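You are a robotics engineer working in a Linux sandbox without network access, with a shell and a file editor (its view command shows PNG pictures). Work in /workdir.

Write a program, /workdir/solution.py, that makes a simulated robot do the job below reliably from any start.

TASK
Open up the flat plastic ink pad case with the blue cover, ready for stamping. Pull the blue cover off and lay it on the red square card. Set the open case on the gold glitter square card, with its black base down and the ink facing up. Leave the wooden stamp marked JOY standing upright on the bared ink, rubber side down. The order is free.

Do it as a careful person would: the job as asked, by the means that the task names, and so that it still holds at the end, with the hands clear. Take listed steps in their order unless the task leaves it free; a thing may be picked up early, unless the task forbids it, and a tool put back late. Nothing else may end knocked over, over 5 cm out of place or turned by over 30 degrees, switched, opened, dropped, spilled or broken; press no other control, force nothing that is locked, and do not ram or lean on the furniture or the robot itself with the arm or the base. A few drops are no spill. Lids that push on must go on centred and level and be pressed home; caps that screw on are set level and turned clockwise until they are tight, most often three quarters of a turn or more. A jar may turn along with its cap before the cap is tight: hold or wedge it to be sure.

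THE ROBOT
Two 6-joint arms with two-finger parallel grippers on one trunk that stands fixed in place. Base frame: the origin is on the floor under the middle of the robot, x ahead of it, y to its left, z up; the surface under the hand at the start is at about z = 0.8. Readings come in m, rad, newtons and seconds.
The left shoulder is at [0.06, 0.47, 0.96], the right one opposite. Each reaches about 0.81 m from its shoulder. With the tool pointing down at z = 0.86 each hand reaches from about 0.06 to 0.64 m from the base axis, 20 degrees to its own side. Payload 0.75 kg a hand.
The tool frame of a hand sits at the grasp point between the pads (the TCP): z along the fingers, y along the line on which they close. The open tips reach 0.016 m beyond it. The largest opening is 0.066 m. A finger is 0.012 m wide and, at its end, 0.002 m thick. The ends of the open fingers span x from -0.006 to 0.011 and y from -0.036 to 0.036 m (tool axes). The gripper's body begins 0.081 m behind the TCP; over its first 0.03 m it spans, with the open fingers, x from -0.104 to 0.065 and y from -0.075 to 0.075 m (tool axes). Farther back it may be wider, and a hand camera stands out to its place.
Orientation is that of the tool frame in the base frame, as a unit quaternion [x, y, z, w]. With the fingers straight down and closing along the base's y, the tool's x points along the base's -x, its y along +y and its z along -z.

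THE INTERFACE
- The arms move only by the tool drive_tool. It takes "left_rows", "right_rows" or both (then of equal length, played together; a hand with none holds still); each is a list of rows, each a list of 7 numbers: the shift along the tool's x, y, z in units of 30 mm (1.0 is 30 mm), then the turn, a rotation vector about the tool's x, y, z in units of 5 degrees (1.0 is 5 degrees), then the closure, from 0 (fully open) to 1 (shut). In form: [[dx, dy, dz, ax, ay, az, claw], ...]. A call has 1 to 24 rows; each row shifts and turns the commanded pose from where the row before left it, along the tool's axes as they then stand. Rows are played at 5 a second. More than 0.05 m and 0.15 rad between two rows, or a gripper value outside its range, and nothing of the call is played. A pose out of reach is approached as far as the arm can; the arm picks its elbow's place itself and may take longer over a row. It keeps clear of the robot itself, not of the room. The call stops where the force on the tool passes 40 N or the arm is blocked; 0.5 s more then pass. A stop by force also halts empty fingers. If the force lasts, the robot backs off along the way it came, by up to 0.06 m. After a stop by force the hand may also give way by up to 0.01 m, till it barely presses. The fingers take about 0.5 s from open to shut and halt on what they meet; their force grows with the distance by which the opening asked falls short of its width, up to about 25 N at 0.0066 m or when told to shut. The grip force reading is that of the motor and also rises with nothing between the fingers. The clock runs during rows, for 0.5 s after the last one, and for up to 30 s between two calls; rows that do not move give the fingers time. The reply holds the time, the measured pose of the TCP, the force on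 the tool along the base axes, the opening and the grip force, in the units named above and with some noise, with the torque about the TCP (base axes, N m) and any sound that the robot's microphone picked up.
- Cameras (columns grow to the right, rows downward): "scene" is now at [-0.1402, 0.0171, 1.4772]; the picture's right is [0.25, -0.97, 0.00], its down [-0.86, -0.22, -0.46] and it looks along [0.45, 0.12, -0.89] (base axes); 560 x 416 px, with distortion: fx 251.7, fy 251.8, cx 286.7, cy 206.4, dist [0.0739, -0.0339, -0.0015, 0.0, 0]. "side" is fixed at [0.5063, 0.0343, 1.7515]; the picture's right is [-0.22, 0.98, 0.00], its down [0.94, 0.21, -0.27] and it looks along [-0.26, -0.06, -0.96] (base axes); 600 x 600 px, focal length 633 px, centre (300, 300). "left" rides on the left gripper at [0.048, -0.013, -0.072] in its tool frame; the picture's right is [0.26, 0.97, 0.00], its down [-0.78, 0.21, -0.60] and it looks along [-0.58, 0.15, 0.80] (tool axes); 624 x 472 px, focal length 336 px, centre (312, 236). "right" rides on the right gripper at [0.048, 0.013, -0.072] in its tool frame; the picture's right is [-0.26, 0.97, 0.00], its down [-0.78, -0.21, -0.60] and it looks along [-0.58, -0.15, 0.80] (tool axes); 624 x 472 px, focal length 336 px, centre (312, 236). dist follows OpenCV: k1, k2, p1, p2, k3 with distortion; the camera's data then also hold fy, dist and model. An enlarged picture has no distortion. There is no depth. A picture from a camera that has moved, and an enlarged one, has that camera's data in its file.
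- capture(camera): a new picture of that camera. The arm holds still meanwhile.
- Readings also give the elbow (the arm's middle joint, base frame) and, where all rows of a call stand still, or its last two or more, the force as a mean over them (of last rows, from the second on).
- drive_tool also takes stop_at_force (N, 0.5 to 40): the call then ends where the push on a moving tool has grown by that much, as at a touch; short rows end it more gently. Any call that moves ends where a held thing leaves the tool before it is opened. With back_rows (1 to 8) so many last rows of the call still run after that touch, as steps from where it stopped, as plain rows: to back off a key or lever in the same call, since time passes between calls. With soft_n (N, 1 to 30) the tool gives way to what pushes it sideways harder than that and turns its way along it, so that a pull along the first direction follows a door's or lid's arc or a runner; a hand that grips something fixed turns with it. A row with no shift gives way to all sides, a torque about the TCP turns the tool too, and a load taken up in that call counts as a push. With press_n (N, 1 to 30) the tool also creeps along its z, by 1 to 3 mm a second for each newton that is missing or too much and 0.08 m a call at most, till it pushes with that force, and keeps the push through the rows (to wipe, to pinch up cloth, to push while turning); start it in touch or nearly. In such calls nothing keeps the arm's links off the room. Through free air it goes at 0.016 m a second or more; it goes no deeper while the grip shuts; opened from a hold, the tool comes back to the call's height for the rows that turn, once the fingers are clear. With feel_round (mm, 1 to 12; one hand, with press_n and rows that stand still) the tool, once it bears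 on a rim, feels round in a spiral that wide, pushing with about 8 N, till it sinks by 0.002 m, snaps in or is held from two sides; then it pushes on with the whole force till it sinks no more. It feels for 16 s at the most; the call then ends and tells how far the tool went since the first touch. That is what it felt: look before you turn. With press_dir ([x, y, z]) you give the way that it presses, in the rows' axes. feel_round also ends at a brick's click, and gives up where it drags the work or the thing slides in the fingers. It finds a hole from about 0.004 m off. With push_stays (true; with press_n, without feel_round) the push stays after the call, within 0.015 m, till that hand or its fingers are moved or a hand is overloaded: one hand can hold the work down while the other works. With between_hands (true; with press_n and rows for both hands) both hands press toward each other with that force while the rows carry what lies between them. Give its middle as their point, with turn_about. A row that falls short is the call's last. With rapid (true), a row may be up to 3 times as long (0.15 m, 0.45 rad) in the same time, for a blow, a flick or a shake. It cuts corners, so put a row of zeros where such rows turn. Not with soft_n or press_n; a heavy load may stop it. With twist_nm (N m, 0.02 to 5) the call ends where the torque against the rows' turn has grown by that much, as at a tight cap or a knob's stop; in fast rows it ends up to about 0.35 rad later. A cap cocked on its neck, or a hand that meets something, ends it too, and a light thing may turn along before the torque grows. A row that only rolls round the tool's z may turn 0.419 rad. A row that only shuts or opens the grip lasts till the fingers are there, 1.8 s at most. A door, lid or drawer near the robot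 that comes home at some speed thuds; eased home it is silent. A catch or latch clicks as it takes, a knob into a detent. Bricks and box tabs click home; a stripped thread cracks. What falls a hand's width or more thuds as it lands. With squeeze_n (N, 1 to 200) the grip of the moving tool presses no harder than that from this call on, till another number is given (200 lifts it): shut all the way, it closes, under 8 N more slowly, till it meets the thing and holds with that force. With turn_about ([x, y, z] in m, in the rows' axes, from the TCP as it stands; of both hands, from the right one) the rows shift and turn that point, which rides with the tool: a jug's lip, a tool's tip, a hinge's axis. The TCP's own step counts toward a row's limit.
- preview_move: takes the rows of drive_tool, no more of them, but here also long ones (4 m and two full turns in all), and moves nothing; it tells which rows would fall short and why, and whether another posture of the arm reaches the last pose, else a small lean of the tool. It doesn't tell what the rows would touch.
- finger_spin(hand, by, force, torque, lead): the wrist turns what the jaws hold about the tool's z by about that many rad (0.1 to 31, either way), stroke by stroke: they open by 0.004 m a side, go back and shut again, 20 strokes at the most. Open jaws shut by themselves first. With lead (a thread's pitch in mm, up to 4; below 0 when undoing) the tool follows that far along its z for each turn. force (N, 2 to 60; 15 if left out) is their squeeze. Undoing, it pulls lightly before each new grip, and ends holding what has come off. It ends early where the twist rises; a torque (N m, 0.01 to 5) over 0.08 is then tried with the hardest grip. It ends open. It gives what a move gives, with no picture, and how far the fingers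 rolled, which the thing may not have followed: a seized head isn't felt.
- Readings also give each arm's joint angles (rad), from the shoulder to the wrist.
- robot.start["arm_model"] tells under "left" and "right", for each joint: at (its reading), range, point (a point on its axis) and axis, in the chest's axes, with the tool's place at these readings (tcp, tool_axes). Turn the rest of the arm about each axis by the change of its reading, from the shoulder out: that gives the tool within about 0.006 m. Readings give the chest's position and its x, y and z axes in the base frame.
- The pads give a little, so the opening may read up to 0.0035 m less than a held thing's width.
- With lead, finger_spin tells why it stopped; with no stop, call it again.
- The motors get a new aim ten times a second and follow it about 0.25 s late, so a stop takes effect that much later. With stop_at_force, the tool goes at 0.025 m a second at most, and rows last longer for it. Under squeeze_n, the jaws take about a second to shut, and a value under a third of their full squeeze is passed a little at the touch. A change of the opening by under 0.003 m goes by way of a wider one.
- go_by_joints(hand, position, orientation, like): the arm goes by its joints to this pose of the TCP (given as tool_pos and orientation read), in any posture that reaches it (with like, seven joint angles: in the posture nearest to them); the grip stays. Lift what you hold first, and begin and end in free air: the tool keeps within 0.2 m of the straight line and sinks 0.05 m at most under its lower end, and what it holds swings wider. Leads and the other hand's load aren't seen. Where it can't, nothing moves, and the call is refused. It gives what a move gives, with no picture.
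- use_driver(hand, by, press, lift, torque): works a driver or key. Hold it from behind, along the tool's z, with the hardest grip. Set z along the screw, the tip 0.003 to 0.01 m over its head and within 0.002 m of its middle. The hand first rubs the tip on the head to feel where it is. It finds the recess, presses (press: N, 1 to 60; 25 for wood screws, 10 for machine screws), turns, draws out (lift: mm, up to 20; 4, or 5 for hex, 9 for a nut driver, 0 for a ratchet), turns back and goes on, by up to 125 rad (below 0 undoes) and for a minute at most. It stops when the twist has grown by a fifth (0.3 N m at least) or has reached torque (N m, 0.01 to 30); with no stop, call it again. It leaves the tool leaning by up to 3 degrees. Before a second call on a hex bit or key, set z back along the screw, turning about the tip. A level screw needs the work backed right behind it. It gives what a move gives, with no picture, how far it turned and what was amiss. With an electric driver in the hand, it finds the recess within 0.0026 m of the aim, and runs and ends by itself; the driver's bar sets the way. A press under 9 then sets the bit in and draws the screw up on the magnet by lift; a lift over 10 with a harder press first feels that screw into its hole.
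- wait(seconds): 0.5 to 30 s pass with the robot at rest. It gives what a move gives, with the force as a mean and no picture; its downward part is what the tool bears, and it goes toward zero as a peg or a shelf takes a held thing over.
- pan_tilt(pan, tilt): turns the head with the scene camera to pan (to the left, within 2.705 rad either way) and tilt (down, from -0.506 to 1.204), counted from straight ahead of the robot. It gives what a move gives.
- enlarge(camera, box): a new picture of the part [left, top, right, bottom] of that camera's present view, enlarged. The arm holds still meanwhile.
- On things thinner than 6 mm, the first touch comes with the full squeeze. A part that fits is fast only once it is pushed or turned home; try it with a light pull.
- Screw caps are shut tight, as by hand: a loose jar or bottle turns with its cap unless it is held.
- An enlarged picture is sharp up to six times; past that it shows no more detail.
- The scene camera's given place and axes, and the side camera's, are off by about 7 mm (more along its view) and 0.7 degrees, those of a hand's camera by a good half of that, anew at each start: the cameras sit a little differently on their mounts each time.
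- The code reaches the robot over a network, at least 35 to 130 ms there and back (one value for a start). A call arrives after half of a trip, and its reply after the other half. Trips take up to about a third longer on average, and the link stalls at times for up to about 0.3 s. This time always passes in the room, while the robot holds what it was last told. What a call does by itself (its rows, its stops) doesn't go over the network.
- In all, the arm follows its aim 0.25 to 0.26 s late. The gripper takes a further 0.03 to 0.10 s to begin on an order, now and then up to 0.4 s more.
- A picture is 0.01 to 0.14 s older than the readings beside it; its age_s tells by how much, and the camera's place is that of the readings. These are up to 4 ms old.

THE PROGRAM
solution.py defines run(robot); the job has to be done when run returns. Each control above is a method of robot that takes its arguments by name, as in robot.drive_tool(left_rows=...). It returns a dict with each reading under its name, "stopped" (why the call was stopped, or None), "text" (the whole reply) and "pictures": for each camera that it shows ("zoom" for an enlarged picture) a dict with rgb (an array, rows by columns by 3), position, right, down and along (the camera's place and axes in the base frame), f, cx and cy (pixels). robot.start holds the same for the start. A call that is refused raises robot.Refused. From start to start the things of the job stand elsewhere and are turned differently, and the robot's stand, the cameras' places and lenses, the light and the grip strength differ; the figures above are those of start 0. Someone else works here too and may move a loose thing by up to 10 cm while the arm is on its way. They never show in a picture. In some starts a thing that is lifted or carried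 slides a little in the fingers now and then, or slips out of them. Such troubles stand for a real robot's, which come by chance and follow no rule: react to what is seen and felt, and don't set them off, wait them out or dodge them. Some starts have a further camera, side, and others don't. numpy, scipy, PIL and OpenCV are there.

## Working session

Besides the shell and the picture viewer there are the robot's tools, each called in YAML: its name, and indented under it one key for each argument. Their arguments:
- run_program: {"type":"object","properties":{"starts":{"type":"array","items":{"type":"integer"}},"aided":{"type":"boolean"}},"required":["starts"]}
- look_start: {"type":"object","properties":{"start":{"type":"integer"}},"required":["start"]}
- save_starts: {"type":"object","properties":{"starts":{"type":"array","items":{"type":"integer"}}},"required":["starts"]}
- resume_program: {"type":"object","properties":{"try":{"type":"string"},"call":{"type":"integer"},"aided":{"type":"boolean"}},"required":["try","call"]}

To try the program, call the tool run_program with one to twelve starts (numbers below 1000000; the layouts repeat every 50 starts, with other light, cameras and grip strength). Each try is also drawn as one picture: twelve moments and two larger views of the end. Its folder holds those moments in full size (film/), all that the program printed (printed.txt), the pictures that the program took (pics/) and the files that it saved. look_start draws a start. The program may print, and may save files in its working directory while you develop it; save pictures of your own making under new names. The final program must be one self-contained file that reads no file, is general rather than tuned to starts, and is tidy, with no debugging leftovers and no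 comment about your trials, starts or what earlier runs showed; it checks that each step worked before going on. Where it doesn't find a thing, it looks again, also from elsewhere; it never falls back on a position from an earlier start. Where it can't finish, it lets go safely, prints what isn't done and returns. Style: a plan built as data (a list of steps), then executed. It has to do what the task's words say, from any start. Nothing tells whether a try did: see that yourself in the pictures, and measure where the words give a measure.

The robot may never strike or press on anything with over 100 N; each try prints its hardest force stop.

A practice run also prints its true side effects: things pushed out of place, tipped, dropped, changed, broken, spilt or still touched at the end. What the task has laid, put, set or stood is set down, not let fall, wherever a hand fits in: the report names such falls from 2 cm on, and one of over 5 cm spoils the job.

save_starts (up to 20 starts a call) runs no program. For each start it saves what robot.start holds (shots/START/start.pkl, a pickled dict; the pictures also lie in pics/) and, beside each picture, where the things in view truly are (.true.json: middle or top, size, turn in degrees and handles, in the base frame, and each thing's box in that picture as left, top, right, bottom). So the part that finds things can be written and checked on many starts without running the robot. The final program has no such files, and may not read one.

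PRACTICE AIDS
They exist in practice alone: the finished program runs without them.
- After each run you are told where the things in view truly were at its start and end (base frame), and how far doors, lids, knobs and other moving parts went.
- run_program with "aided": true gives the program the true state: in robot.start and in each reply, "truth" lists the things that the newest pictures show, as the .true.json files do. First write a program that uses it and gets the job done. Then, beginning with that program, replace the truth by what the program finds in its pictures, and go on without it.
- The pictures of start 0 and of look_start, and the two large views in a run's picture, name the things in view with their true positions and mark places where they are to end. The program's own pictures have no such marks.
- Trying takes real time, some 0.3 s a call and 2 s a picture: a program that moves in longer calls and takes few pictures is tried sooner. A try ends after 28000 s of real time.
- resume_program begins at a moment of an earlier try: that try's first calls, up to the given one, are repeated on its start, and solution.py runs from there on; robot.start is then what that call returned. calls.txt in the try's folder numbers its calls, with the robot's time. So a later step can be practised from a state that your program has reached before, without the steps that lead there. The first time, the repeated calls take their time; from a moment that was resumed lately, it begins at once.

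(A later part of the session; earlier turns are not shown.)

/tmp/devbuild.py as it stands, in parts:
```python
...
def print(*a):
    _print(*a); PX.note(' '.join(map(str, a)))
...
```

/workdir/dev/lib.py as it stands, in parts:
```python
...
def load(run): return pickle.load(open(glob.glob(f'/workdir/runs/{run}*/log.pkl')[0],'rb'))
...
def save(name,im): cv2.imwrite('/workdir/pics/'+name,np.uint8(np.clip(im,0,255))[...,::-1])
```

run_program:
  starts: [30,31,32,33,34,35,36,37,38,39]

```text
start 30: the program ran to its end; ended at 209 s after 166 calls; force stops 0; side effects: none; picture: runs/041_start30/film.png
truly, at the start (base frame, m): blue ink pad middle [0.47, 0.02, 0.807], turned -90.0 degrees; red square card middle [0.453, 0.156, 0.8], turned 1.0 degrees; gold glitter card middle [0.372, -0.086, 0.8], turned 107.0 degrees; joy stamp middle [0.489, -0.205, 0.813], turned 100.0 degrees; teal sparkle pen middle [0.527, -0.365, 0.806], turned 92.0 degrees; blue ink pad lid middle [0.47, 0.02, 0.812], turned -90.0 degrees; silver sparkle pen middle [0.564, -0.368, 0.806], turned 95.0 degrees; teal pen cap middle [0.529, -0.42, 0.806], turned 92.0 degrees; gold sparkle pen middle [0.601, -0.372, 0.806], turned 98.0 degrees; silver pen cap middle [0.569, -0.424, 0.806], turned 95.0 degrees; wax picker middle [0.635, -0.347, 0.804], turned -3.0 degrees; gold pen cap middle [0.608, -0.427, 0.806], turned 98.0 degrees; medium snowflake die middle [0.545, -0.525, 0.8], turned -90.0 degrees; small acrylic block middle [0.612, -0.008, 0.809], turned -75.0 degrees; medium silver snowflake middle [0.627, 0.002, 0.804], turned -88.0 degrees; large acrylic block middle [0.555, 0.275, 0.806], turned -82.0 degrees
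truly, at the end (base frame, m): blue ink pad middle [0.373, -0.085, 0.807], turned -72.0 degrees; red square card middle [0.453, 0.156, 0.8], turned 1.0 degrees; gold glitter card middle [0.37, -0.086, 0.8], turned 107.0 degrees; joy stamp middle [0.374, -0.088, 0.827], turned 108.0 degrees; teal sparkle pen middle [0.527, -0.365, 0.806], turned 92.0 degrees; teal pen cap middle [0.529, -0.42, 0.806], turned 92.0 degrees; silver sparkle pen middle [0.564, -0.368, 0.806], turned 95.0 degrees; large acrylic block middle [0.555, 0.275, 0.806], turned -82.0 degrees; blue ink pad lid middle [0.453, 0.154, 0.806], turned -88.0 degrees; silver pen cap middle [0.569, -0.424, 0.806], turned 95.0 degrees; white background card middle [0.57, 0.4, 0.8], turned -94.0 degrees; gold sparkle pen middle [0.601, -0.372, 0.806], turned 98.0 degrees; red stopper pin middle [0.598, -0.245, 0.802], turned -165.0 degrees; gold pen cap middle [0.608, -0.427, 0.806], turned 98.0 degrees; wax picker middle [0.635, -0.347, 0.804], turned -3.0 degrees; medium snowflake die middle [0.545, -0.525, 0.8], turned -90.0 degrees
Step: bring the closed case within reach of both hands
Step: pull the blue cover off
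Step: lay the cover on the red card
Step: set the open case on the gold card
Step: stand the JOY stamp on the ink
All done.

start 31: the program ran to its end; ended at 195 s after 161 calls; force stops 0; side effects: none; picture: runs/041_start31/film.png
truly, at the start (base frame, m): blue ink pad middle [0.42, 0.12, 0.807], turned -90.0 degrees; red square card middle [0.367, 0.252, 0.8], turned 98.0 degrees; gold glitter card middle [0.387, 0.016, 0.8], turned -172.0 degrees; joy stamp middle [0.365, -0.098, 0.813], turned -50.0 degrees; blue ink pad lid middle [0.42, 0.12, 0.812], turned -90.0 degrees; small acrylic block middle [0.562, 0.092, 0.809], turned -75.0 degrees; teal sparkle pen middle [0.477, -0.264, 0.806], turned 92.0 degrees; large acrylic block middle [0.505, 0.375, 0.806], turned -82.0 degrees; medium silver snowflake middle [0.577, 0.103, 0.804], turned -88.0 degrees; glue nozzle middle [0.617, 0.112, 0.816], turned -5.0 degrees; silver sparkle pen middle [0.514, -0.268, 0.806], turned 95.0 degrees; small silver snowflake middle [0.619, 0.133, 0.804], turned -67.0 degrees; fine-tip glue bottle middle [0.614, 0.072, 0.816], turned -5.0 degrees; white card panel middle [0.618, 0.095, 0.804], turned -129.0 degrees; teal pen cap middle [0.479, -0.32, 0.806], turned 92.0 degrees; grid paper pad middle [0.624, 0.089, 0.802], turned -90.0 degrees
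truly, at the end (base frame, m): blue ink pad middle [0.386, 0.019, 0.807], turned -80.0 degrees; red square card middle [0.371, 0.251, 0.8], turned 98.0 degrees; gold glitter card middle [0.386, 0.016, 0.8], turned -172.0 degrees; joy stamp middle [0.385, 0.02, 0.827], turned -80.0 degrees; teal pen cap middle [0.479, -0.32, 0.806], turned 92.0 degrees; blue ink pad lid middle [0.367, 0.249, 0.806], turned -83.0 degrees; teal sparkle pen middle [0.477, -0.264, 0.806], turned 92.0 degrees; silver pen cap middle [0.519, -0.324, 0.806], turned 95.0 degrees; large acrylic block middle [0.505, 0.375, 0.806], turned -82.0 degrees; silver sparkle pen middle [0.514, -0.268, 0.806], turned 95.0 degrees; medium snowflake die middle [0.495, -0.425, 0.8], turned -90.0 degrees; gold pen cap middle [0.558, -0.327, 0.806], turned 98.0 degrees; gold sparkle pen middle [0.551, -0.272, 0.806], turned 98.0 degrees; wax picker middle [0.585, -0.247, 0.804], turned -3.0 degrees; white background card middle [0.52, 0.5, 0.8], turned -94.0 degrees; cream note card middle [0.605, 0.375, 0.8], turned -87.0 degrees
truly, parts that move: die press crank turns from 0 (shut) to 1440 (open) degrees: 0 at the start, 0 to 0 on the way, 0 at the end
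Step: bring the closed case within reach of both hands
Step: pull the blue cover off
Step: lay the cover on the red card
Step: set the open case on the gold card
Step: stand the JOY stamp on the ink
All done.

start 32: the program ran to its end; ended at 193 s after 149 calls; force stops 0; side effects: none; picture: runs/041_start32/film.png
truly, at the start (base frame, m): blue ink pad middle [0.42, 0.07, 0.807], turned -90.0 degrees; red square card middle [0.296, 0.168, 0.8], turned 155.0 degrees; gold glitter card middle [0.312, 0.027, 0.8], turned -2.0 degrees; joy stamp middle [0.317, -0.16, 0.813], turned 145.0 degrees; blue ink pad lid middle [0.42, 0.07, 0.812], turned -90.0 degrees; teal sparkle pen middle [0.477, -0.314, 0.806], turned 92.0 degrees; silver sparkle pen middle [0.514, -0.318, 0.806], turned 95.0 degrees; gold sparkle pen middle [0.551, -0.322, 0.806], turned 98.0 degrees; teal pen cap middle [0.479, -0.37, 0.806], turned 92.0 degrees; small acrylic block middle [0.562, 0.042, 0.809], turned -75.0 degrees; wax picker middle [0.585, -0.297, 0.804], turned -3.0 degrees; large acrylic block middle [0.505, 0.325, 0.806], turned -82.0 degrees; silver pen cap middle [0.519, -0.374, 0.806], turned 95.0 degrees; medium silver snowflake middle [0.577, 0.053, 0.804], turned -88.0 degrees; fine-tip glue bottle middle [0.614, 0.022, 0.816], turned -5.0 degrees; glue nozzle middle [0.617, 0.062, 0.816], turned -5.0 degrees
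truly, at the end (base frame, m): blue ink pad middle [0.317, 0.029, 0.807], turned -91.0 degrees; red square card middle [0.296, 0.168, 0.8], turned 155.0 degrees; gold glitter card middle [0.312, 0.027, 0.8], turned -2.0 degrees; joy stamp middle [0.314, 0.034, 0.827], turned 88.0 degrees; teal sparkle pen middle [0.477, -0.314, 0.806], turned 92.0 degrees; teal pen cap middle [0.479, -0.37, 0.806], turned 92.0 degrees; large acrylic block middle [0.505, 0.325, 0.806], turned -82.0 degrees; silver sparkle pen middle [0.514, -0.318, 0.806], turned 95.0 degrees; silver pen cap middle [0.519, -0.374, 0.806], turned 95.0 degrees; gold sparkle pen middle [0.551, -0.322, 0.806], turned 98.0 degrees; gold pen cap middle [0.558, -0.377, 0.806], turned 98.0 degrees; white background card middle [0.52, 0.45, 0.8], turned -94.0 degrees; blue ink pad lid middle [0.301, 0.166, 0.806], turned -114.0 degrees; medium snowflake die middle [0.495, -0.475, 0.8], turned -90.0 degrees; wax picker middle [0.585, -0.297, 0.804], turned -3.0 degrees; red stopper pin middle [0.548, -0.195, 0.802], turned -165.0 degrees
Step: bring the closed case within reach of both hands
Trouble: stopped in row 4 (left hand): the held thing left the tool; the commanded pose is now the measured one; the closed case has left the left hand
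Step: pull the blue cover off
Step: lay the cover on the red card
Step: set the open case on the gold card
Step: stand the JOY stamp on the ink
All done.

start 33: the program ran to its end; ended at 248 s after 204 calls; force stops 2, the hardest at 43 N; side effects: none; picture: runs/041_start33/film.png
truly, at the start (base frame, m): blue ink pad middle [0.47, 0.07, 0.807], turned -90.0 degrees; red square card middle [0.35, 0.239, 0.8], turned -129.0 degrees; gold glitter card middle [0.34, -0.097, 0.8], turned 15.0 degrees; joy stamp middle [0.411, -0.251, 0.813], turned 165.0 degrees; teal sparkle pen middle [0.527, -0.315, 0.806], turned 92.0 degrees; silver sparkle pen middle [0.564, -0.318, 0.806], turned 95.0 degrees; teal pen cap middle [0.529, -0.37, 0.806], turned 92.0 degrees; blue ink pad lid middle [0.47, 0.07, 0.812], turned -90.0 degrees; gold sparkle pen middle [0.601, -0.322, 0.806], turned 98.0 degrees; silver pen cap middle [0.569, -0.374, 0.806], turned 95.0 degrees; wax picker middle [0.635, -0.297, 0.804], turned -3.0 degrees; gold pen cap middle [0.608, -0.377, 0.806], turned 98.0 degrees; medium snowflake die middle [0.545, -0.475, 0.8], turned -90.0 degrees; small acrylic block middle [0.612, 0.042, 0.809], turned -75.0 degrees; fine-tip glue bottle middle [0.664, 0.022, 0.816], turned -5.0 degrees; medium silver snowflake middle [0.627, 0.052, 0.804], turned -88.0 degrees
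truly, at the end (base frame, m): blue ink pad middle [0.339, -0.096, 0.807], turned -76.0 degrees; red square card middle [0.35, 0.239, 0.8], turned -129.0 degrees; gold glitter card middle [0.338, -0.097, 0.8], turned 15.0 degrees; joy stamp middle [0.34, -0.093, 0.827], turned 105.0 degrees; blue ink pad lid middle [0.35, 0.241, 0.806], turned -130.0 degrees; teal sparkle pen middle [0.527, -0.315, 0.806], turned 92.0 degrees; teal pen cap middle [0.529, -0.37, 0.806], turned 92.0 degrees; silver sparkle pen middle [0.564, -0.318, 0.806], turned 95.0 degrees; large acrylic block middle [0.555, 0.325, 0.806], turned -82.0 degrees; silver pen cap middle [0.569, -0.374, 0.806], turned 95.0 degrees; gold sparkle pen middle [0.601, -0.322, 0.806], turned 98.0 degrees; medium snowflake die middle [0.545, -0.475, 0.8], turned -90.0 degrees; gold pen cap middle [0.608, -0.377, 0.806], turned 98.0 degrees; white background card middle [0.57, 0.45, 0.8], turned -94.0 degrees; wax picker middle [0.635, -0.297, 0.804], turned -3.0 degrees; cream note card middle [0.655, 0.325, 0.8], turned -87.0 degrees
Step: bring the closed case within reach of both hands
Step: pull the blue cover off
Step: lay the cover on the red card
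Trouble: stopped in row 1 (left hand): the force on the tool passed its limit at 43 N (the readings are from after the stop); the commanded pose is now the measured one
Step: lay the cover on the red card
Step: set the open case on the gold card
Step: stand the JOY stamp on the ink
All done.

start 34: the program ran to its end; ended at 368 s after 262 calls; force stops 0; side effects: none; picture: runs/041_start34/film.png
truly, at the start (base frame, m): blue ink pad middle [0.42, 0.07, 0.807], turned -90.0 degrees; red square card middle [0.303, 0.267, 0.8], turned 0.0 degrees; gold glitter card middle [0.362, -0.041, 0.8], turned -140.0 degrees; joy stamp middle [0.419, -0.297, 0.813], turned 15.0 degrees; blue ink pad lid middle [0.42, 0.07, 0.812], turned -90.0 degrees; teal pen cap middle [0.479, -0.37, 0.806], turned 92.0 degrees; teal sparkle pen middle [0.477, -0.314, 0.806], turned 92.0 degrees; silver sparkle pen middle [0.514, -0.318, 0.806], turned 95.0 degrees; silver pen cap middle [0.519, -0.374, 0.806], turned 95.0 degrees; gold sparkle pen middle [0.551, -0.322, 0.806], turned 98.0 degrees; gold pen cap middle [0.558, -0.377, 0.806], turned 98.0 degrees; medium snowflake die middle [0.495, -0.475, 0.8], turned -90.0 degrees; small acrylic block middle [0.562, 0.042, 0.809], turned -75.0 degrees; wax picker middle [0.585, -0.297, 0.804], turned -3.0 degrees; medium silver snowflake middle [0.577, 0.053, 0.804], turned -88.0 degrees; glue nozzle middle [0.617, 0.062, 0.816], turned -5.0 degrees
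truly, at the end (base frame, m): blue ink pad middle [0.36, -0.046, 0.807], turned -45.0 degrees; red square card middle [0.303, 0.267, 0.8], turned 0.0 degrees; gold glitter card middle [0.361, -0.043, 0.8], turned -140.0 degrees; joy stamp middle [0.364, -0.047, 0.827], turned 133.0 degrees; teal sparkle pen middle [0.477, -0.314, 0.806], turned 92.0 degrees; teal pen cap middle [0.479, -0.37, 0.806], turned 92.0 degrees; blue ink pad lid middle [0.303, 0.266, 0.806], turned -90.0 degrees; large acrylic block middle [0.505, 0.325, 0.806], turned -82.0 degrees; silver sparkle pen middle [0.514, -0.318, 0.806], turned 95.0 degrees; silver pen cap middle [0.519, -0.374, 0.806], turned 95.0 degrees; gold sparkle pen middle [0.551, -0.322, 0.806], turned 98.0 degrees; gold pen cap middle [0.558, -0.377, 0.806], turned 98.0 degrees; medium snowflake die middle [0.495, -0.475, 0.8], turned -90.0 degrees; white background card middle [0.52, 0.45, 0.8], turned -94.0 degrees; wax picker middle [0.585, -0.297, 0.804], turned -3.0 degrees; red stopper pin middle [0.548, -0.195, 0.802], turned -165.0 degrees
Step: bring the closed case within reach of both hands
Step: pull the blue cover off
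Step: lay the cover on the red card
Step: set the open case on the gold card
Step: stand the JOY stamp on the ink
Trouble: stopped in row 4 (right hand): the held thing left the tool; the commanded pose is now the measured one; the JOY stamp has left the right hand
Step: stand the stamp up if it has fallen over
Step: stand the stamp up if it has fallen over
Step: stand the JOY stamp on the ink
All done.

start 35: the program ran to its end; ended at 202 s after 162 calls; force stops 0; side effects: none; picture: runs/041_start35/film.png
truly, at the start (base frame, m): blue ink pad middle [0.47, 0.07, 0.807], turned -90.0 degrees; red square card middle [0.37, 0.105, 0.8], turned -5.0 degrees; gold glitter card middle [0.465, -0.06, 0.8], turned -90.0 degrees; joy stamp middle [0.388, -0.112, 0.813], turned 62.0 degrees; blue ink pad lid middle [0.47, 0.07, 0.812], turned -90.0 degrees; large acrylic block middle [0.555, 0.325, 0.806], turned -82.0 degrees; small acrylic block middle [0.612, 0.042, 0.809], turned -75.0 degrees; medium silver snowflake middle [0.627, 0.052, 0.804], turned -88.0 degrees; teal sparkle pen middle [0.527, -0.315, 0.806], turned 92.0 degrees; small silver snowflake middle [0.669, 0.083, 0.804], turned -67.0 degrees; glue nozzle middle [0.667, 0.062, 0.816], turned -5.0 degrees; white card panel middle [0.668, 0.045, 0.804], turned -129.0 degrees; fine-tip glue bottle middle [0.664, 0.022, 0.816], turned -5.0 degrees; cream note card middle [0.655, 0.325, 0.8], turned -87.0 degrees; grid paper pad middle [0.674, 0.039, 0.802], turned -90.0 degrees; silver sparkle pen middle [0.564, -0.318, 0.806], turned 95.0 degrees
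truly, at the end (base frame, m): blue ink pad middle [0.468, -0.058, 0.807], turned -90.0 degrees; red square card middle [0.37, 0.105, 0.8], turned -5.0 degrees; gold glitter card middle [0.465, -0.06, 0.8], turned -90.0 degrees; joy stamp middle [0.471, -0.059, 0.827], turned 89.0 degrees; teal sparkle pen middle [0.527, -0.315, 0.806], turned 92.0 degrees; teal pen cap middle [0.529, -0.37, 0.806], turned 92.0 degrees; silver sparkle pen middle [0.564, -0.318, 0.806], turned 95.0 degrees; large acrylic block middle [0.555, 0.325, 0.806], turned -82.0 degrees; silver pen cap middle [0.569, -0.374, 0.806], turned 95.0 degrees; gold sparkle pen middle [0.601, -0.322, 0.806], turned 98.0 degrees; medium snowflake die middle [0.545, -0.475, 0.8], turned -90.0 degrees; gold pen cap middle [0.608, -0.377, 0.806], turned 98.0 degrees; white background card middle [0.57, 0.45, 0.8], turned -94.0 degrees; blue ink pad lid middle [0.371, 0.1, 0.806], turned -95.0 degrees; wax picker middle [0.635, -0.297, 0.804], turned -3.0 degrees; cream note card middle [0.655, 0.325, 0.8], turned -87.0 degrees
Step: bring the closed case within reach of both hands
Step: pull the blue cover off
Step: lay the cover on the red card
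Step: set the open case on the gold card
Step: stand the JOY stamp on the ink
All done.

start 36: the program ran to its end; ended at 427 s after 314 calls; force stops 2, the hardest at 52 N; side effects: none; picture: runs/041_start36/film.png
truly, at the start (base frame, m): blue ink pad middle [0.42, 0.12, 0.807], turned -90.0 degrees; red square card middle [0.391, 0.329, 0.8], turned 58.0 degrees; gold glitter card middle [0.308, -0.032, 0.8], turned 146.0 degrees; joy stamp middle [0.395, 0.007, 0.813], turned 14.0 degrees; blue ink pad lid middle [0.42, 0.12, 0.812], turned -90.0 degrees; large acrylic block middle [0.505, 0.375, 0.806], turned -82.0 degrees; small acrylic block middle [0.562, 0.092, 0.809], turned -75.0 degrees; medium silver snowflake middle [0.577, 0.102, 0.804], turned -88.0 degrees; glue nozzle middle [0.617, 0.112, 0.816], turned -5.0 degrees; small silver snowflake middle [0.619, 0.133, 0.804], turned -67.0 degrees; teal sparkle pen middle [0.477, -0.265, 0.806], turned 92.0 degrees; fine-tip glue bottle middle [0.614, 0.072, 0.816], turned -5.0 degrees; white card panel middle [0.618, 0.095, 0.804], turned -129.0 degrees; grid paper pad middle [0.624, 0.089, 0.802], turned -90.0 degrees; cream note card middle [0.605, 0.375, 0.8], turned -87.0 degrees; silver sparkle pen middle [0.514, -0.268, 0.806], turned 95.0 degrees
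truly, at the end (base frame, m): blue ink pad middle [0.303, -0.033, 0.807], turned 147.0 degrees; red square card middle [0.391, 0.328, 0.8], turned 58.0 degrees; gold glitter card middle [0.306, -0.034, 0.8], turned 146.0 degrees; joy stamp middle [0.304, -0.033, 0.827], turned 148.0 degrees; blue ink pad lid middle [0.396, 0.327, 0.806], turned -121.0 degrees; teal pen cap middle [0.479, -0.32, 0.806], turned 92.0 degrees; teal sparkle pen middle [0.477, -0.265, 0.806], turned 92.0 degrees; silver pen cap middle [0.519, -0.324, 0.806], turned 95.0 degrees; silver sparkle pen middle [0.514, -0.268, 0.806], turned 95.0 degrees; large acrylic block middle [0.512, 0.376, 0.806], turned -82.0 degrees; medium snowflake die middle [0.495, -0.425, 0.8], turned -90.0 degrees; gold pen cap middle [0.558, -0.327, 0.806], turned 98.0 degrees; gold sparkle pen middle [0.551, -0.272, 0.806], turned 98.0 degrees; wax picker middle [0.585, -0.247, 0.804], turned -3.0 degrees; cream note card middle [0.605, 0.375, 0.8], turned -87.0 degrees; white background card middle [0.529, 0.512, 0.8], turned -94.0 degrees
truly, parts that move: die press crank turns from 0 (shut) to 1440 (open) degrees: 0 at the start, 0 to 0 on the way, 0 at the end
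Step: bring the closed case within reach of both hands
Step: pull the blue cover off
Step: lay the cover on the red card
Trouble: stopped in row 3 (left hand): the force on the tool passed its limit at 43 N (the readings are from after the stop); the commanded pose is now the measured one
Step: lay the cover on the red card
Step: set the open case on the gold card
Trouble: stopped in row 4 (left hand): the held thing left the tool; the commanded pose is now the measured one; the open case has left the left hand
Step: set the open case on the gold card
Step: stand the JOY stamp on the ink
Step: set the open case on the gold card
Step: set the open case on the gold card
Step: stand the JOY stamp on the ink
All done.

start 37: the program ran to its end; ended at 186 s after 163 calls; force stops 0; side effects: none; picture: runs/041_start37/film.png
truly, at the start (base frame, m): blue ink pad middle [0.42, 0.07, 0.807], turned -90.0 degrees; red square card middle [0.395, 0.336, 0.8], turned -2.0 degrees; gold glitter card middle [0.396, -0.06, 0.8], turned 153.0 degrees; joy stamp middle [0.372, -0.265, 0.813], turned 130.0 degrees; teal sparkle pen middle [0.477, -0.314, 0.806], turned 92.0 degrees; blue ink pad lid middle [0.42, 0.07, 0.812], turned -90.0 degrees; silver sparkle pen middle [0.514, -0.318, 0.806], turned 95.0 degrees; teal pen cap middle [0.479, -0.37, 0.806], turned 92.0 degrees; gold sparkle pen middle [0.551, -0.322, 0.806], turned 98.0 degrees; silver pen cap middle [0.519, -0.374, 0.806], turned 95.0 degrees; wax picker middle [0.585, -0.297, 0.804], turned -3.0 degrees; gold pen cap middle [0.558, -0.377, 0.806], turned 98.0 degrees; medium snowflake die middle [0.495, -0.475, 0.8], turned -90.0 degrees; small acrylic block middle [0.562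, 0.042, 0.809], turned -75.0 degrees; medium silver snowflake middle [0.577, 0.053, 0.804], turned -88.0 degrees; glue nozzle middle [0.617, 0.062, 0.816], turned -5.0 degrees
truly, at the end (base frame, m): blue ink pad middle [0.393, -0.055, 0.807], turned -28.0 degrees; red square card middle [0.398, 0.335, 0.8], turned -2.0 degrees; gold glitter card middle [0.394, -0.061, 0.8], turned 153.0 degrees; joy stamp middle [0.395, -0.053, 0.827], turned 153.0 degrees; blue ink pad lid middle [0.392, 0.331, 0.806], turned -92.0 degrees; teal sparkle pen middle [0.477, -0.314, 0.806], turned 92.0 degrees; teal pen cap middle [0.479, -0.37, 0.806], turned 92.0 degrees; large acrylic block middle [0.505, 0.325, 0.806], turned -82.0 degrees; silver sparkle pen middle [0.514, -0.318, 0.806], turned 95.0 degrees; silver pen cap middle [0.519, -0.374, 0.806], turned 95.0 degrees; gold sparkle pen middle [0.551, -0.322, 0.806], turned 98.0 degrees; gold pen cap middle [0.558, -0.377, 0.806], turned 98.0 degrees; white background card middle [0.52, 0.45, 0.8], turned -94.0 degrees; medium snowflake die middle [0.495, -0.475, 0.8], turned -90.0 degrees; wax picker middle [0.585, -0.297, 0.804], turned -3.0 degrees; red stopper pin middle [0.548, -0.195, 0.802], turned -165.0 degrees
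truly, parts that move: die press bed slides from 0 (shut) to 220 (open) mm: 0 at the start, 0 to 0 on the way, 0 at the end
Step: pull the blue cover off
Step: lay the cover on the red card
Step: set the open case on the gold card
Step: stand the JOY stamp on the ink
Trouble: the right hand does not see the JOY stamp
Step: stand the JOY stamp on the ink
All done.

start 38: the program ran to its end; ended at 259 s after 200 calls; force stops 0; side effects: none; picture: runs/041_start38/film.png
truly, at the start (base frame, m): blue ink pad middle [0.47, 0.12, 0.807], turned -90.0 degrees; red square card middle [0.408, 0.255, 0.8], turned 38.0 degrees; gold glitter card middle [0.427, -0.09, 0.8], turned -115.0 degrees; joy stamp middle [0.337, -0.123, 0.813], turned 107.0 degrees; blue ink pad lid middle [0.47, 0.12, 0.812], turned -90.0 degrees; teal sparkle pen middle [0.527, -0.264, 0.806], turned 92.0 degrees; small acrylic block middle [0.612, 0.092, 0.809], turned -75.0 degrees; silver sparkle pen middle [0.564, -0.268, 0.806], turned 95.0 degrees; medium silver snowflake middle [0.627, 0.103, 0.804], turned -88.0 degrees; teal pen cap middle [0.529, -0.32, 0.806], turned 92.0 degrees; gold sparkle pen middle [0.601, -0.272, 0.806], turned 98.0 degrees; glue nozzle middle [0.667, 0.112, 0.816], turned -5.0 degrees; fine-tip glue bottle middle [0.664, 0.072, 0.816], turned -5.0 degrees; silver pen cap middle [0.569, -0.324, 0.806], turned 95.0 degrees; small silver snowflake middle [0.669, 0.133, 0.804], turned -67.0 degrees; white card panel middle [0.668, 0.095, 0.804], turned -129.0 degrees
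truly, at the end (base frame, m): blue ink pad middle [0.429, -0.091, 0.807], turned -116.0 degrees; red square card middle [0.409, 0.254, 0.8], turned 37.0 degrees; gold glitter card middle [0.428, -0.089, 0.8], turned -115.0 degrees; joy stamp middle [0.432, -0.091, 0.827], turned 64.0 degrees; blue ink pad lid middle [0.407, 0.254, 0.806], turned -52.0 degrees; teal pen cap middle [0.529, -0.32, 0.806], turned 92.0 degrees; large acrylic block middle [0.555, 0.375, 0.806], turned -82.0 degrees; teal sparkle pen middle [0.527, -0.264, 0.806], turned 92.0 degrees; silver pen cap middle [0.569, -0.324, 0.806], turned 95.0 degrees; medium snowflake die middle [0.545, -0.425, 0.8], turned -90.0 degrees; silver sparkle pen middle [0.564, -0.268, 0.806], turned 95.0 degrees; gold pen cap middle [0.608, -0.327, 0.806], turned 98.0 degrees; gold sparkle pen middle [0.601, -0.272, 0.806], turned 98.0 degrees; white background card middle [0.57, 0.5, 0.8], turned -94.0 degrees; wax picker middle [0.635, -0.247, 0.804], turned -3.0 degrees; cream note card middle [0.655, 0.375, 0.8], turned -87.0 degrees
Step: bring the closed case within reach of both hands
Trouble: stopped in row 1 (left hand): the held thing left the tool; the commanded pose is now the measured one; the closed case has left the left hand
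Step: bring the closed case within reach of both hands
Step: pull the blue cover off
Step: lay the cover on the red card
Step: set the open case on the gold card
Step: stand the JOY stamp on the ink
Trouble: the right hand does not see the JOY stamp
Step: stand the JOY stamp on the ink
All done.

start 39: the program ran to its end; ended at 159 s after 134 calls; force stops 0; side effects: none; picture: runs/041_start39/film.png
truly, at the start (base frame, m): blue ink pad middle [0.42, 0.07, 0.807], turned -90.0 degrees; red square card middle [0.286, 0.199, 0.8], turned -96.0 degrees; gold glitter card middle [0.402, -0.036, 0.8], turned 91.0 degrees; joy stamp middle [0.361, -0.297, 0.813], turned 128.0 degrees; blue ink pad lid middle [0.42, 0.07, 0.812], turned -90.0 degrees; teal sparkle pen middle [0.477, -0.314, 0.806], turned 92.0 degrees; silver sparkle pen middle [0.514, -0.318, 0.806], turned 95.0 degrees; teal pen cap middle [0.479, -0.37, 0.806], turned 92.0 degrees; silver pen cap middle [0.519, -0.374, 0.806], turned 95.0 degrees; gold sparkle pen middle [0.551, -0.322, 0.806], turned 98.0 degrees; small acrylic block middle [0.562, 0.042, 0.809], turned -75.0 degrees; medium silver snowflake middle [0.577, 0.053, 0.804], turned -88.0 degrees; gold pen cap middle [0.558, -0.377, 0.806], turned 98.0 degrees; wax picker middle [0.585, -0.297, 0.804], turned -3.0 degrees; medium snowflake die middle [0.495, -0.475, 0.8], turned -90.0 degrees; glue nozzle middle [0.617, 0.062, 0.816], turned -5.0 degrees
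truly, at the end (base frame, m): blue ink pad middle [0.401, -0.037, 0.807], turned -91.0 degrees; red square card middle [0.286, 0.199, 0.8], turned -96.0 degrees; gold glitter card middle [0.401, -0.035, 0.8], turned 91.0 degrees; joy stamp middle [0.403, -0.032, 0.827], turned 89.0 degrees; large acrylic block middle [0.505, 0.325, 0.806], turned -82.0 degrees; teal sparkle pen middle [0.477, -0.314, 0.806], turned 92.0 degrees; teal pen cap middle [0.479, -0.37, 0.806], turned 92.0 degrees; silver sparkle pen middle [0.514, -0.318, 0.806], turned 95.0 degrees; silver pen cap middle [0.519, -0.374, 0.806], turned 95.0 degrees; blue ink pad lid middle [0.289, 0.196, 0.806], turned -95.0 degrees; gold sparkle pen middle [0.551, -0.322, 0.806], turned 98.0 degrees; white background card middle [0.52, 0.45, 0.8], turned -94.0 degrees; gold pen cap middle [0.558, -0.377, 0.806], turned 98.0 degrees; medium snowflake die middle [0.495, -0.475, 0.8], turned -90.0 degrees; wax picker middle [0.585, -0.297, 0.804], turned -3.0 degrees; red stopper pin middle [0.548, -0.195, 0.802], turned -165.0 degrees
Step: pull the blue cover off
Step: lay the cover on the red card
Step: set the open case on the gold card
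Step: stand the JOY stamp on the ink
All done.
```

```bash
cd /workdir; for s in 36 33; do awk '{d=$2-p; p=$2; printf "%s:%s%.1f ", $1,substr($4,1,1),d}' runs/041_start$s/calls.txt | tr ' ' '\n' | awk -F: '$1>=72 && $1<=125' | tr '\n' ' '; echo; ls runs/041_start$s/pics | grep left.png | tr '\n' ' '; echo; done
```

```text
72:d0.9 73:d0.8 74:d1.6 75:d0.9 76:d1.4 77:d1.7 78:d3.4 79:c0.1 80:d2.5 81:c0.1 82:c0.2 83:d2.4 84:c0.1 85:c0.1 86:d1.8 87:c0.1 88:d1.6 89:d2.8 90:c0.1 91:d1.2 92:d0.8 93:d0.9 94:d2.3 95:d1.7 96:d1.8 97:p1.2 98:c0.1 99:e0.1 100:e0.2 101:e0.2 102:d12.0 103:c0.1 104:d2.1 105:d0.9 106:c0.1 107:d0.9 108:d0.8 109:d1.0 110:c0.1 111:d2.1 112:d1.4 113:c0.2 114:d2.4 115:c0.2 116:c0.1 117:d1.3 118:c0.1 119:c0.2 120:d1.7 121:c0.2 122:d1.2 123:d0.9 124:d0.9 125:d0.9 
000_left.png 001_left.png 003_left.png 015_left.png 018_left.png 023_left.png 026_left.png 029_left.png 050_left.png 070_left.png 076_left.png 093_left.png 095_left.png 096_left.png 098_left.png 099_left.png 102_left.png 105_left.png 121_left.png 124_left.png 128_left.png 132_left.png 134_left.png 135_left.png 137_left.png 138_left.png 140_left.png 159_left.png 162_left.png 167_left.png 182_left.png 185_left.png 189_left.png 192_left.png 195_left.png 196_left.png 198_left.png 
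72:d0.8 73:d0.8 74:d0.9 75:d1.6 76:d0.9 77:d1.2 78:d1.6 79:d3.2 80:c0.1 81:d3.7 82:c0.1 83:c0.1 84:d1.2 85:c0.1 86:c0.1 87:d1.7 88:c0.1 89:d1.3 90:d1.0 91:d1.0 92:d1.2 93:d2.7 94:c0.1 95:d1.4 96:d0.8 97:d0.8 98:d1.5 99:d1.6 100:d2.1 101:p1.3 102:c0.3 103:e0.1 104:e0.2 105:e0.1 106:d12.3 107:c0.1 108:d2.1 109:c0.1 110:d0.8 111:d0.8 112:c0.1 113:d1.7 114:d1.4 115:c0.1 116:d2.7 117:c0.1 118:c0.1 119:d1.2 120:c0.1 121:c0.1 122:d1.8 123:c0.1 124:d1.3 125:d0.9 
000_left.png 001_left.png 003_left.png 015_left.png 018_left.png 024_left.png 027_left.png 030_left.png 050_left.png 071_left.png 076_left.png 094_left.png 096_left.png 097_left.png 099_left.png 100_left.png 103_left.png 110_left.png 125_left.png 127_left.png 130_left.png 133_left.png 136_left.png 137_left.png 139_left.png 140_left.png 142_left.png 
```

View /workdir/runs/041_start36/film.png

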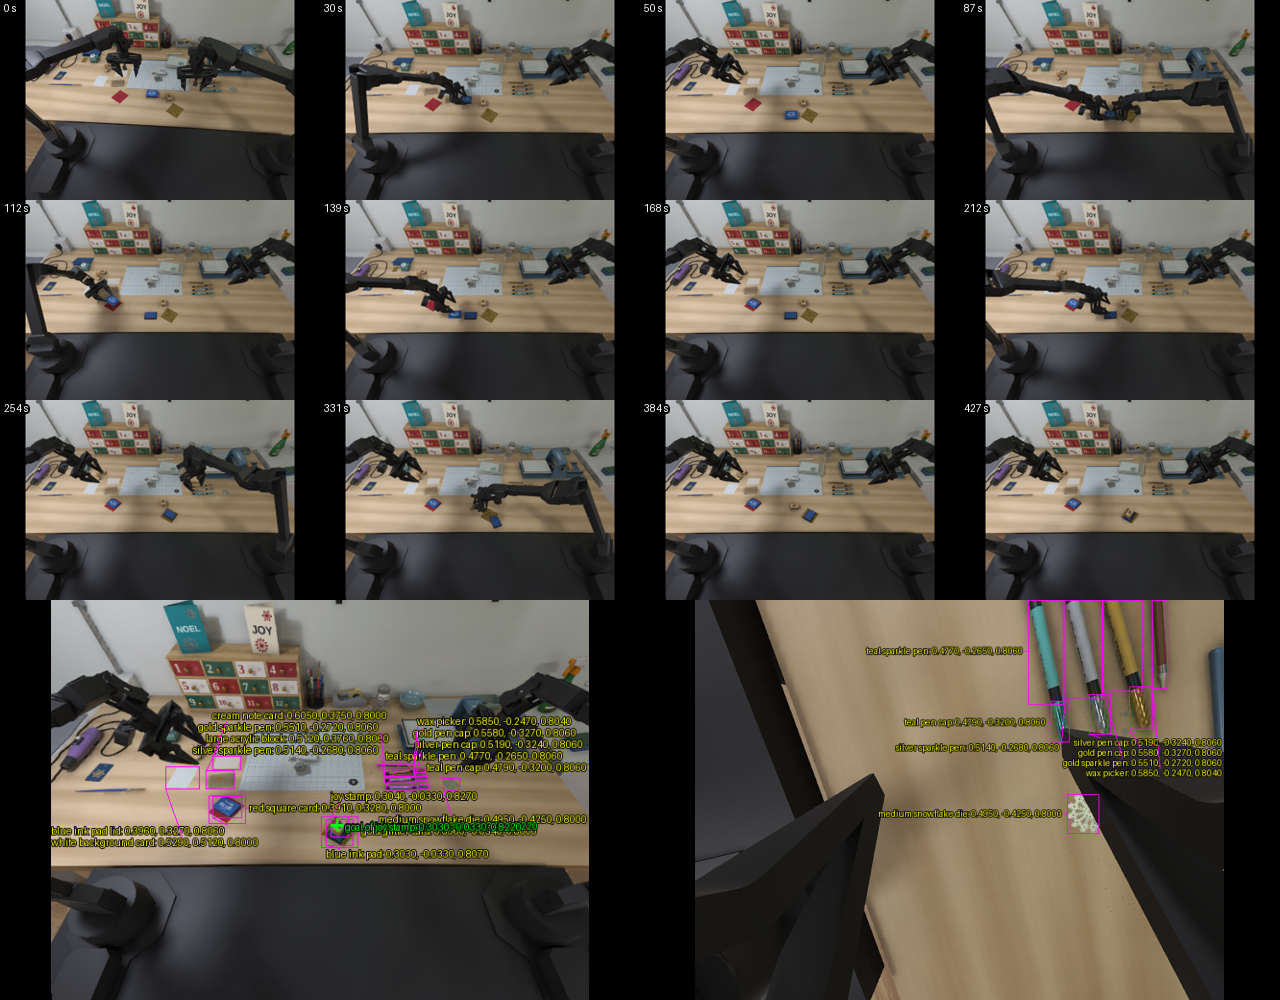

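```bash
cd /workdir; cat > dev/leans.py <<'EOF'
import json,glob,sys,numpy as np
M=np.array([[0.26,0.97,0],[-0.78,0.21,-0.60],[-0.58,0.15,0.80]]).T
for run in sys.argv[1:]:
    out=[]
    for f in sorted(glob.glob(f'runs/{run}/pics/*_left.json')):
        j=json.load(open(f)); C=np.array([j['right'],j['down'],j['along']]).T
        R=C@np.linalg.inv(M); p=np.array(j['position'])-R@[0.048,-0.013,-0.072]
        lean=np.degrees(np.arctan2(R[2,0],-R[2,2])); roll=np.degrees(np.arcsin(R[2,1]))
        if p[2]<0.9: out.append('%s:%.0f/%.0f/z%.0f'%(f.split('/')[-1][:3],lean,roll,p[2]*1000))
    print(run,' '.join(out[5:17]))
EOF
python dev/leans.py 041_start36 041_start33 032_start25 041_start30 041_start31 041_start35; python - <<'EOF'
from PIL import Image
fs=['runs/041_start36/pics/076_left.png','runs/041_start36/pics/102_left.png','runs/041_start36/film/04_112s.png','runs/041_start33/pics/076_left.png','runs/041_start33/pics/103_left.png','runs/041_start33/pics/110_left.png']
W=Image.new('RGB',(468*3,354*2))
for i,f in enumerate(fs):
    im=Image.open(f).convert('RGB')
    if 'film' in f: w,h=im.size; im=im.crop((0,int(h*.25),int(w*.5),int(h*.75)))
    W.paste(im.resize((468,354)),(468*(i%3),354*(i//3)))
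W.save('pics/m.png')
EOF
```

```text
041_start36 050:35/1/z885 070:35/-0/z836 076:35/1/z822 093:36/2/z851 095:36/0/z849 096:36/0/z849 098:63/-2/z859 099:63/-2/z859 102:64/1/z852 105:64/0/z852 121:32/2/z882 124:31/0/z829
041_start33 050:34/1/z886 071:34/0/z837 076:33/1/z822 094:33/1/z851 096:54/0/z850 097:54/0/z850 099:55/0/z851 100:55/0/z851 103:55/-0/z850 110:56/-1/z850 125:30/1/z881 127:31/0/z830
032_start25 031:37/-3/z865 053:40/-4/z888 076:40/-4/z850 080:37/-3/z833 096:38/-3/z863 099:39/-1/z862 100:39/-1/z862 102:39/-1/z863 103:39/-1/z863 105:39/-2/z862 116:37/-3/z861 135:23/-3/z887
041_start30 051:35/-2/z887 070:35/-3/z838 076:34/-2/z823 094:34/-2/z852 096:35/-3/z850 097:35/-3/z850 099:35/-2/z848
041_start31 050:36/-0/z886 069:36/-1/z842 074:35/-0/z824 089:35/0/z854 091:35/-1/z854 093:35/-1/z854 095:35/0/z854 096:35/0/z854 098:35/1/z853 118:33/-0/z887 121:32/-0/z840 125:33/-0/z818
041_start35 047:33/-6/z884 068:35/-6/z838 072:33/-5/z822 090:34/-5/z851 092:33/-6/z851 093:33/-6/z851 095:34/-5/z847
```

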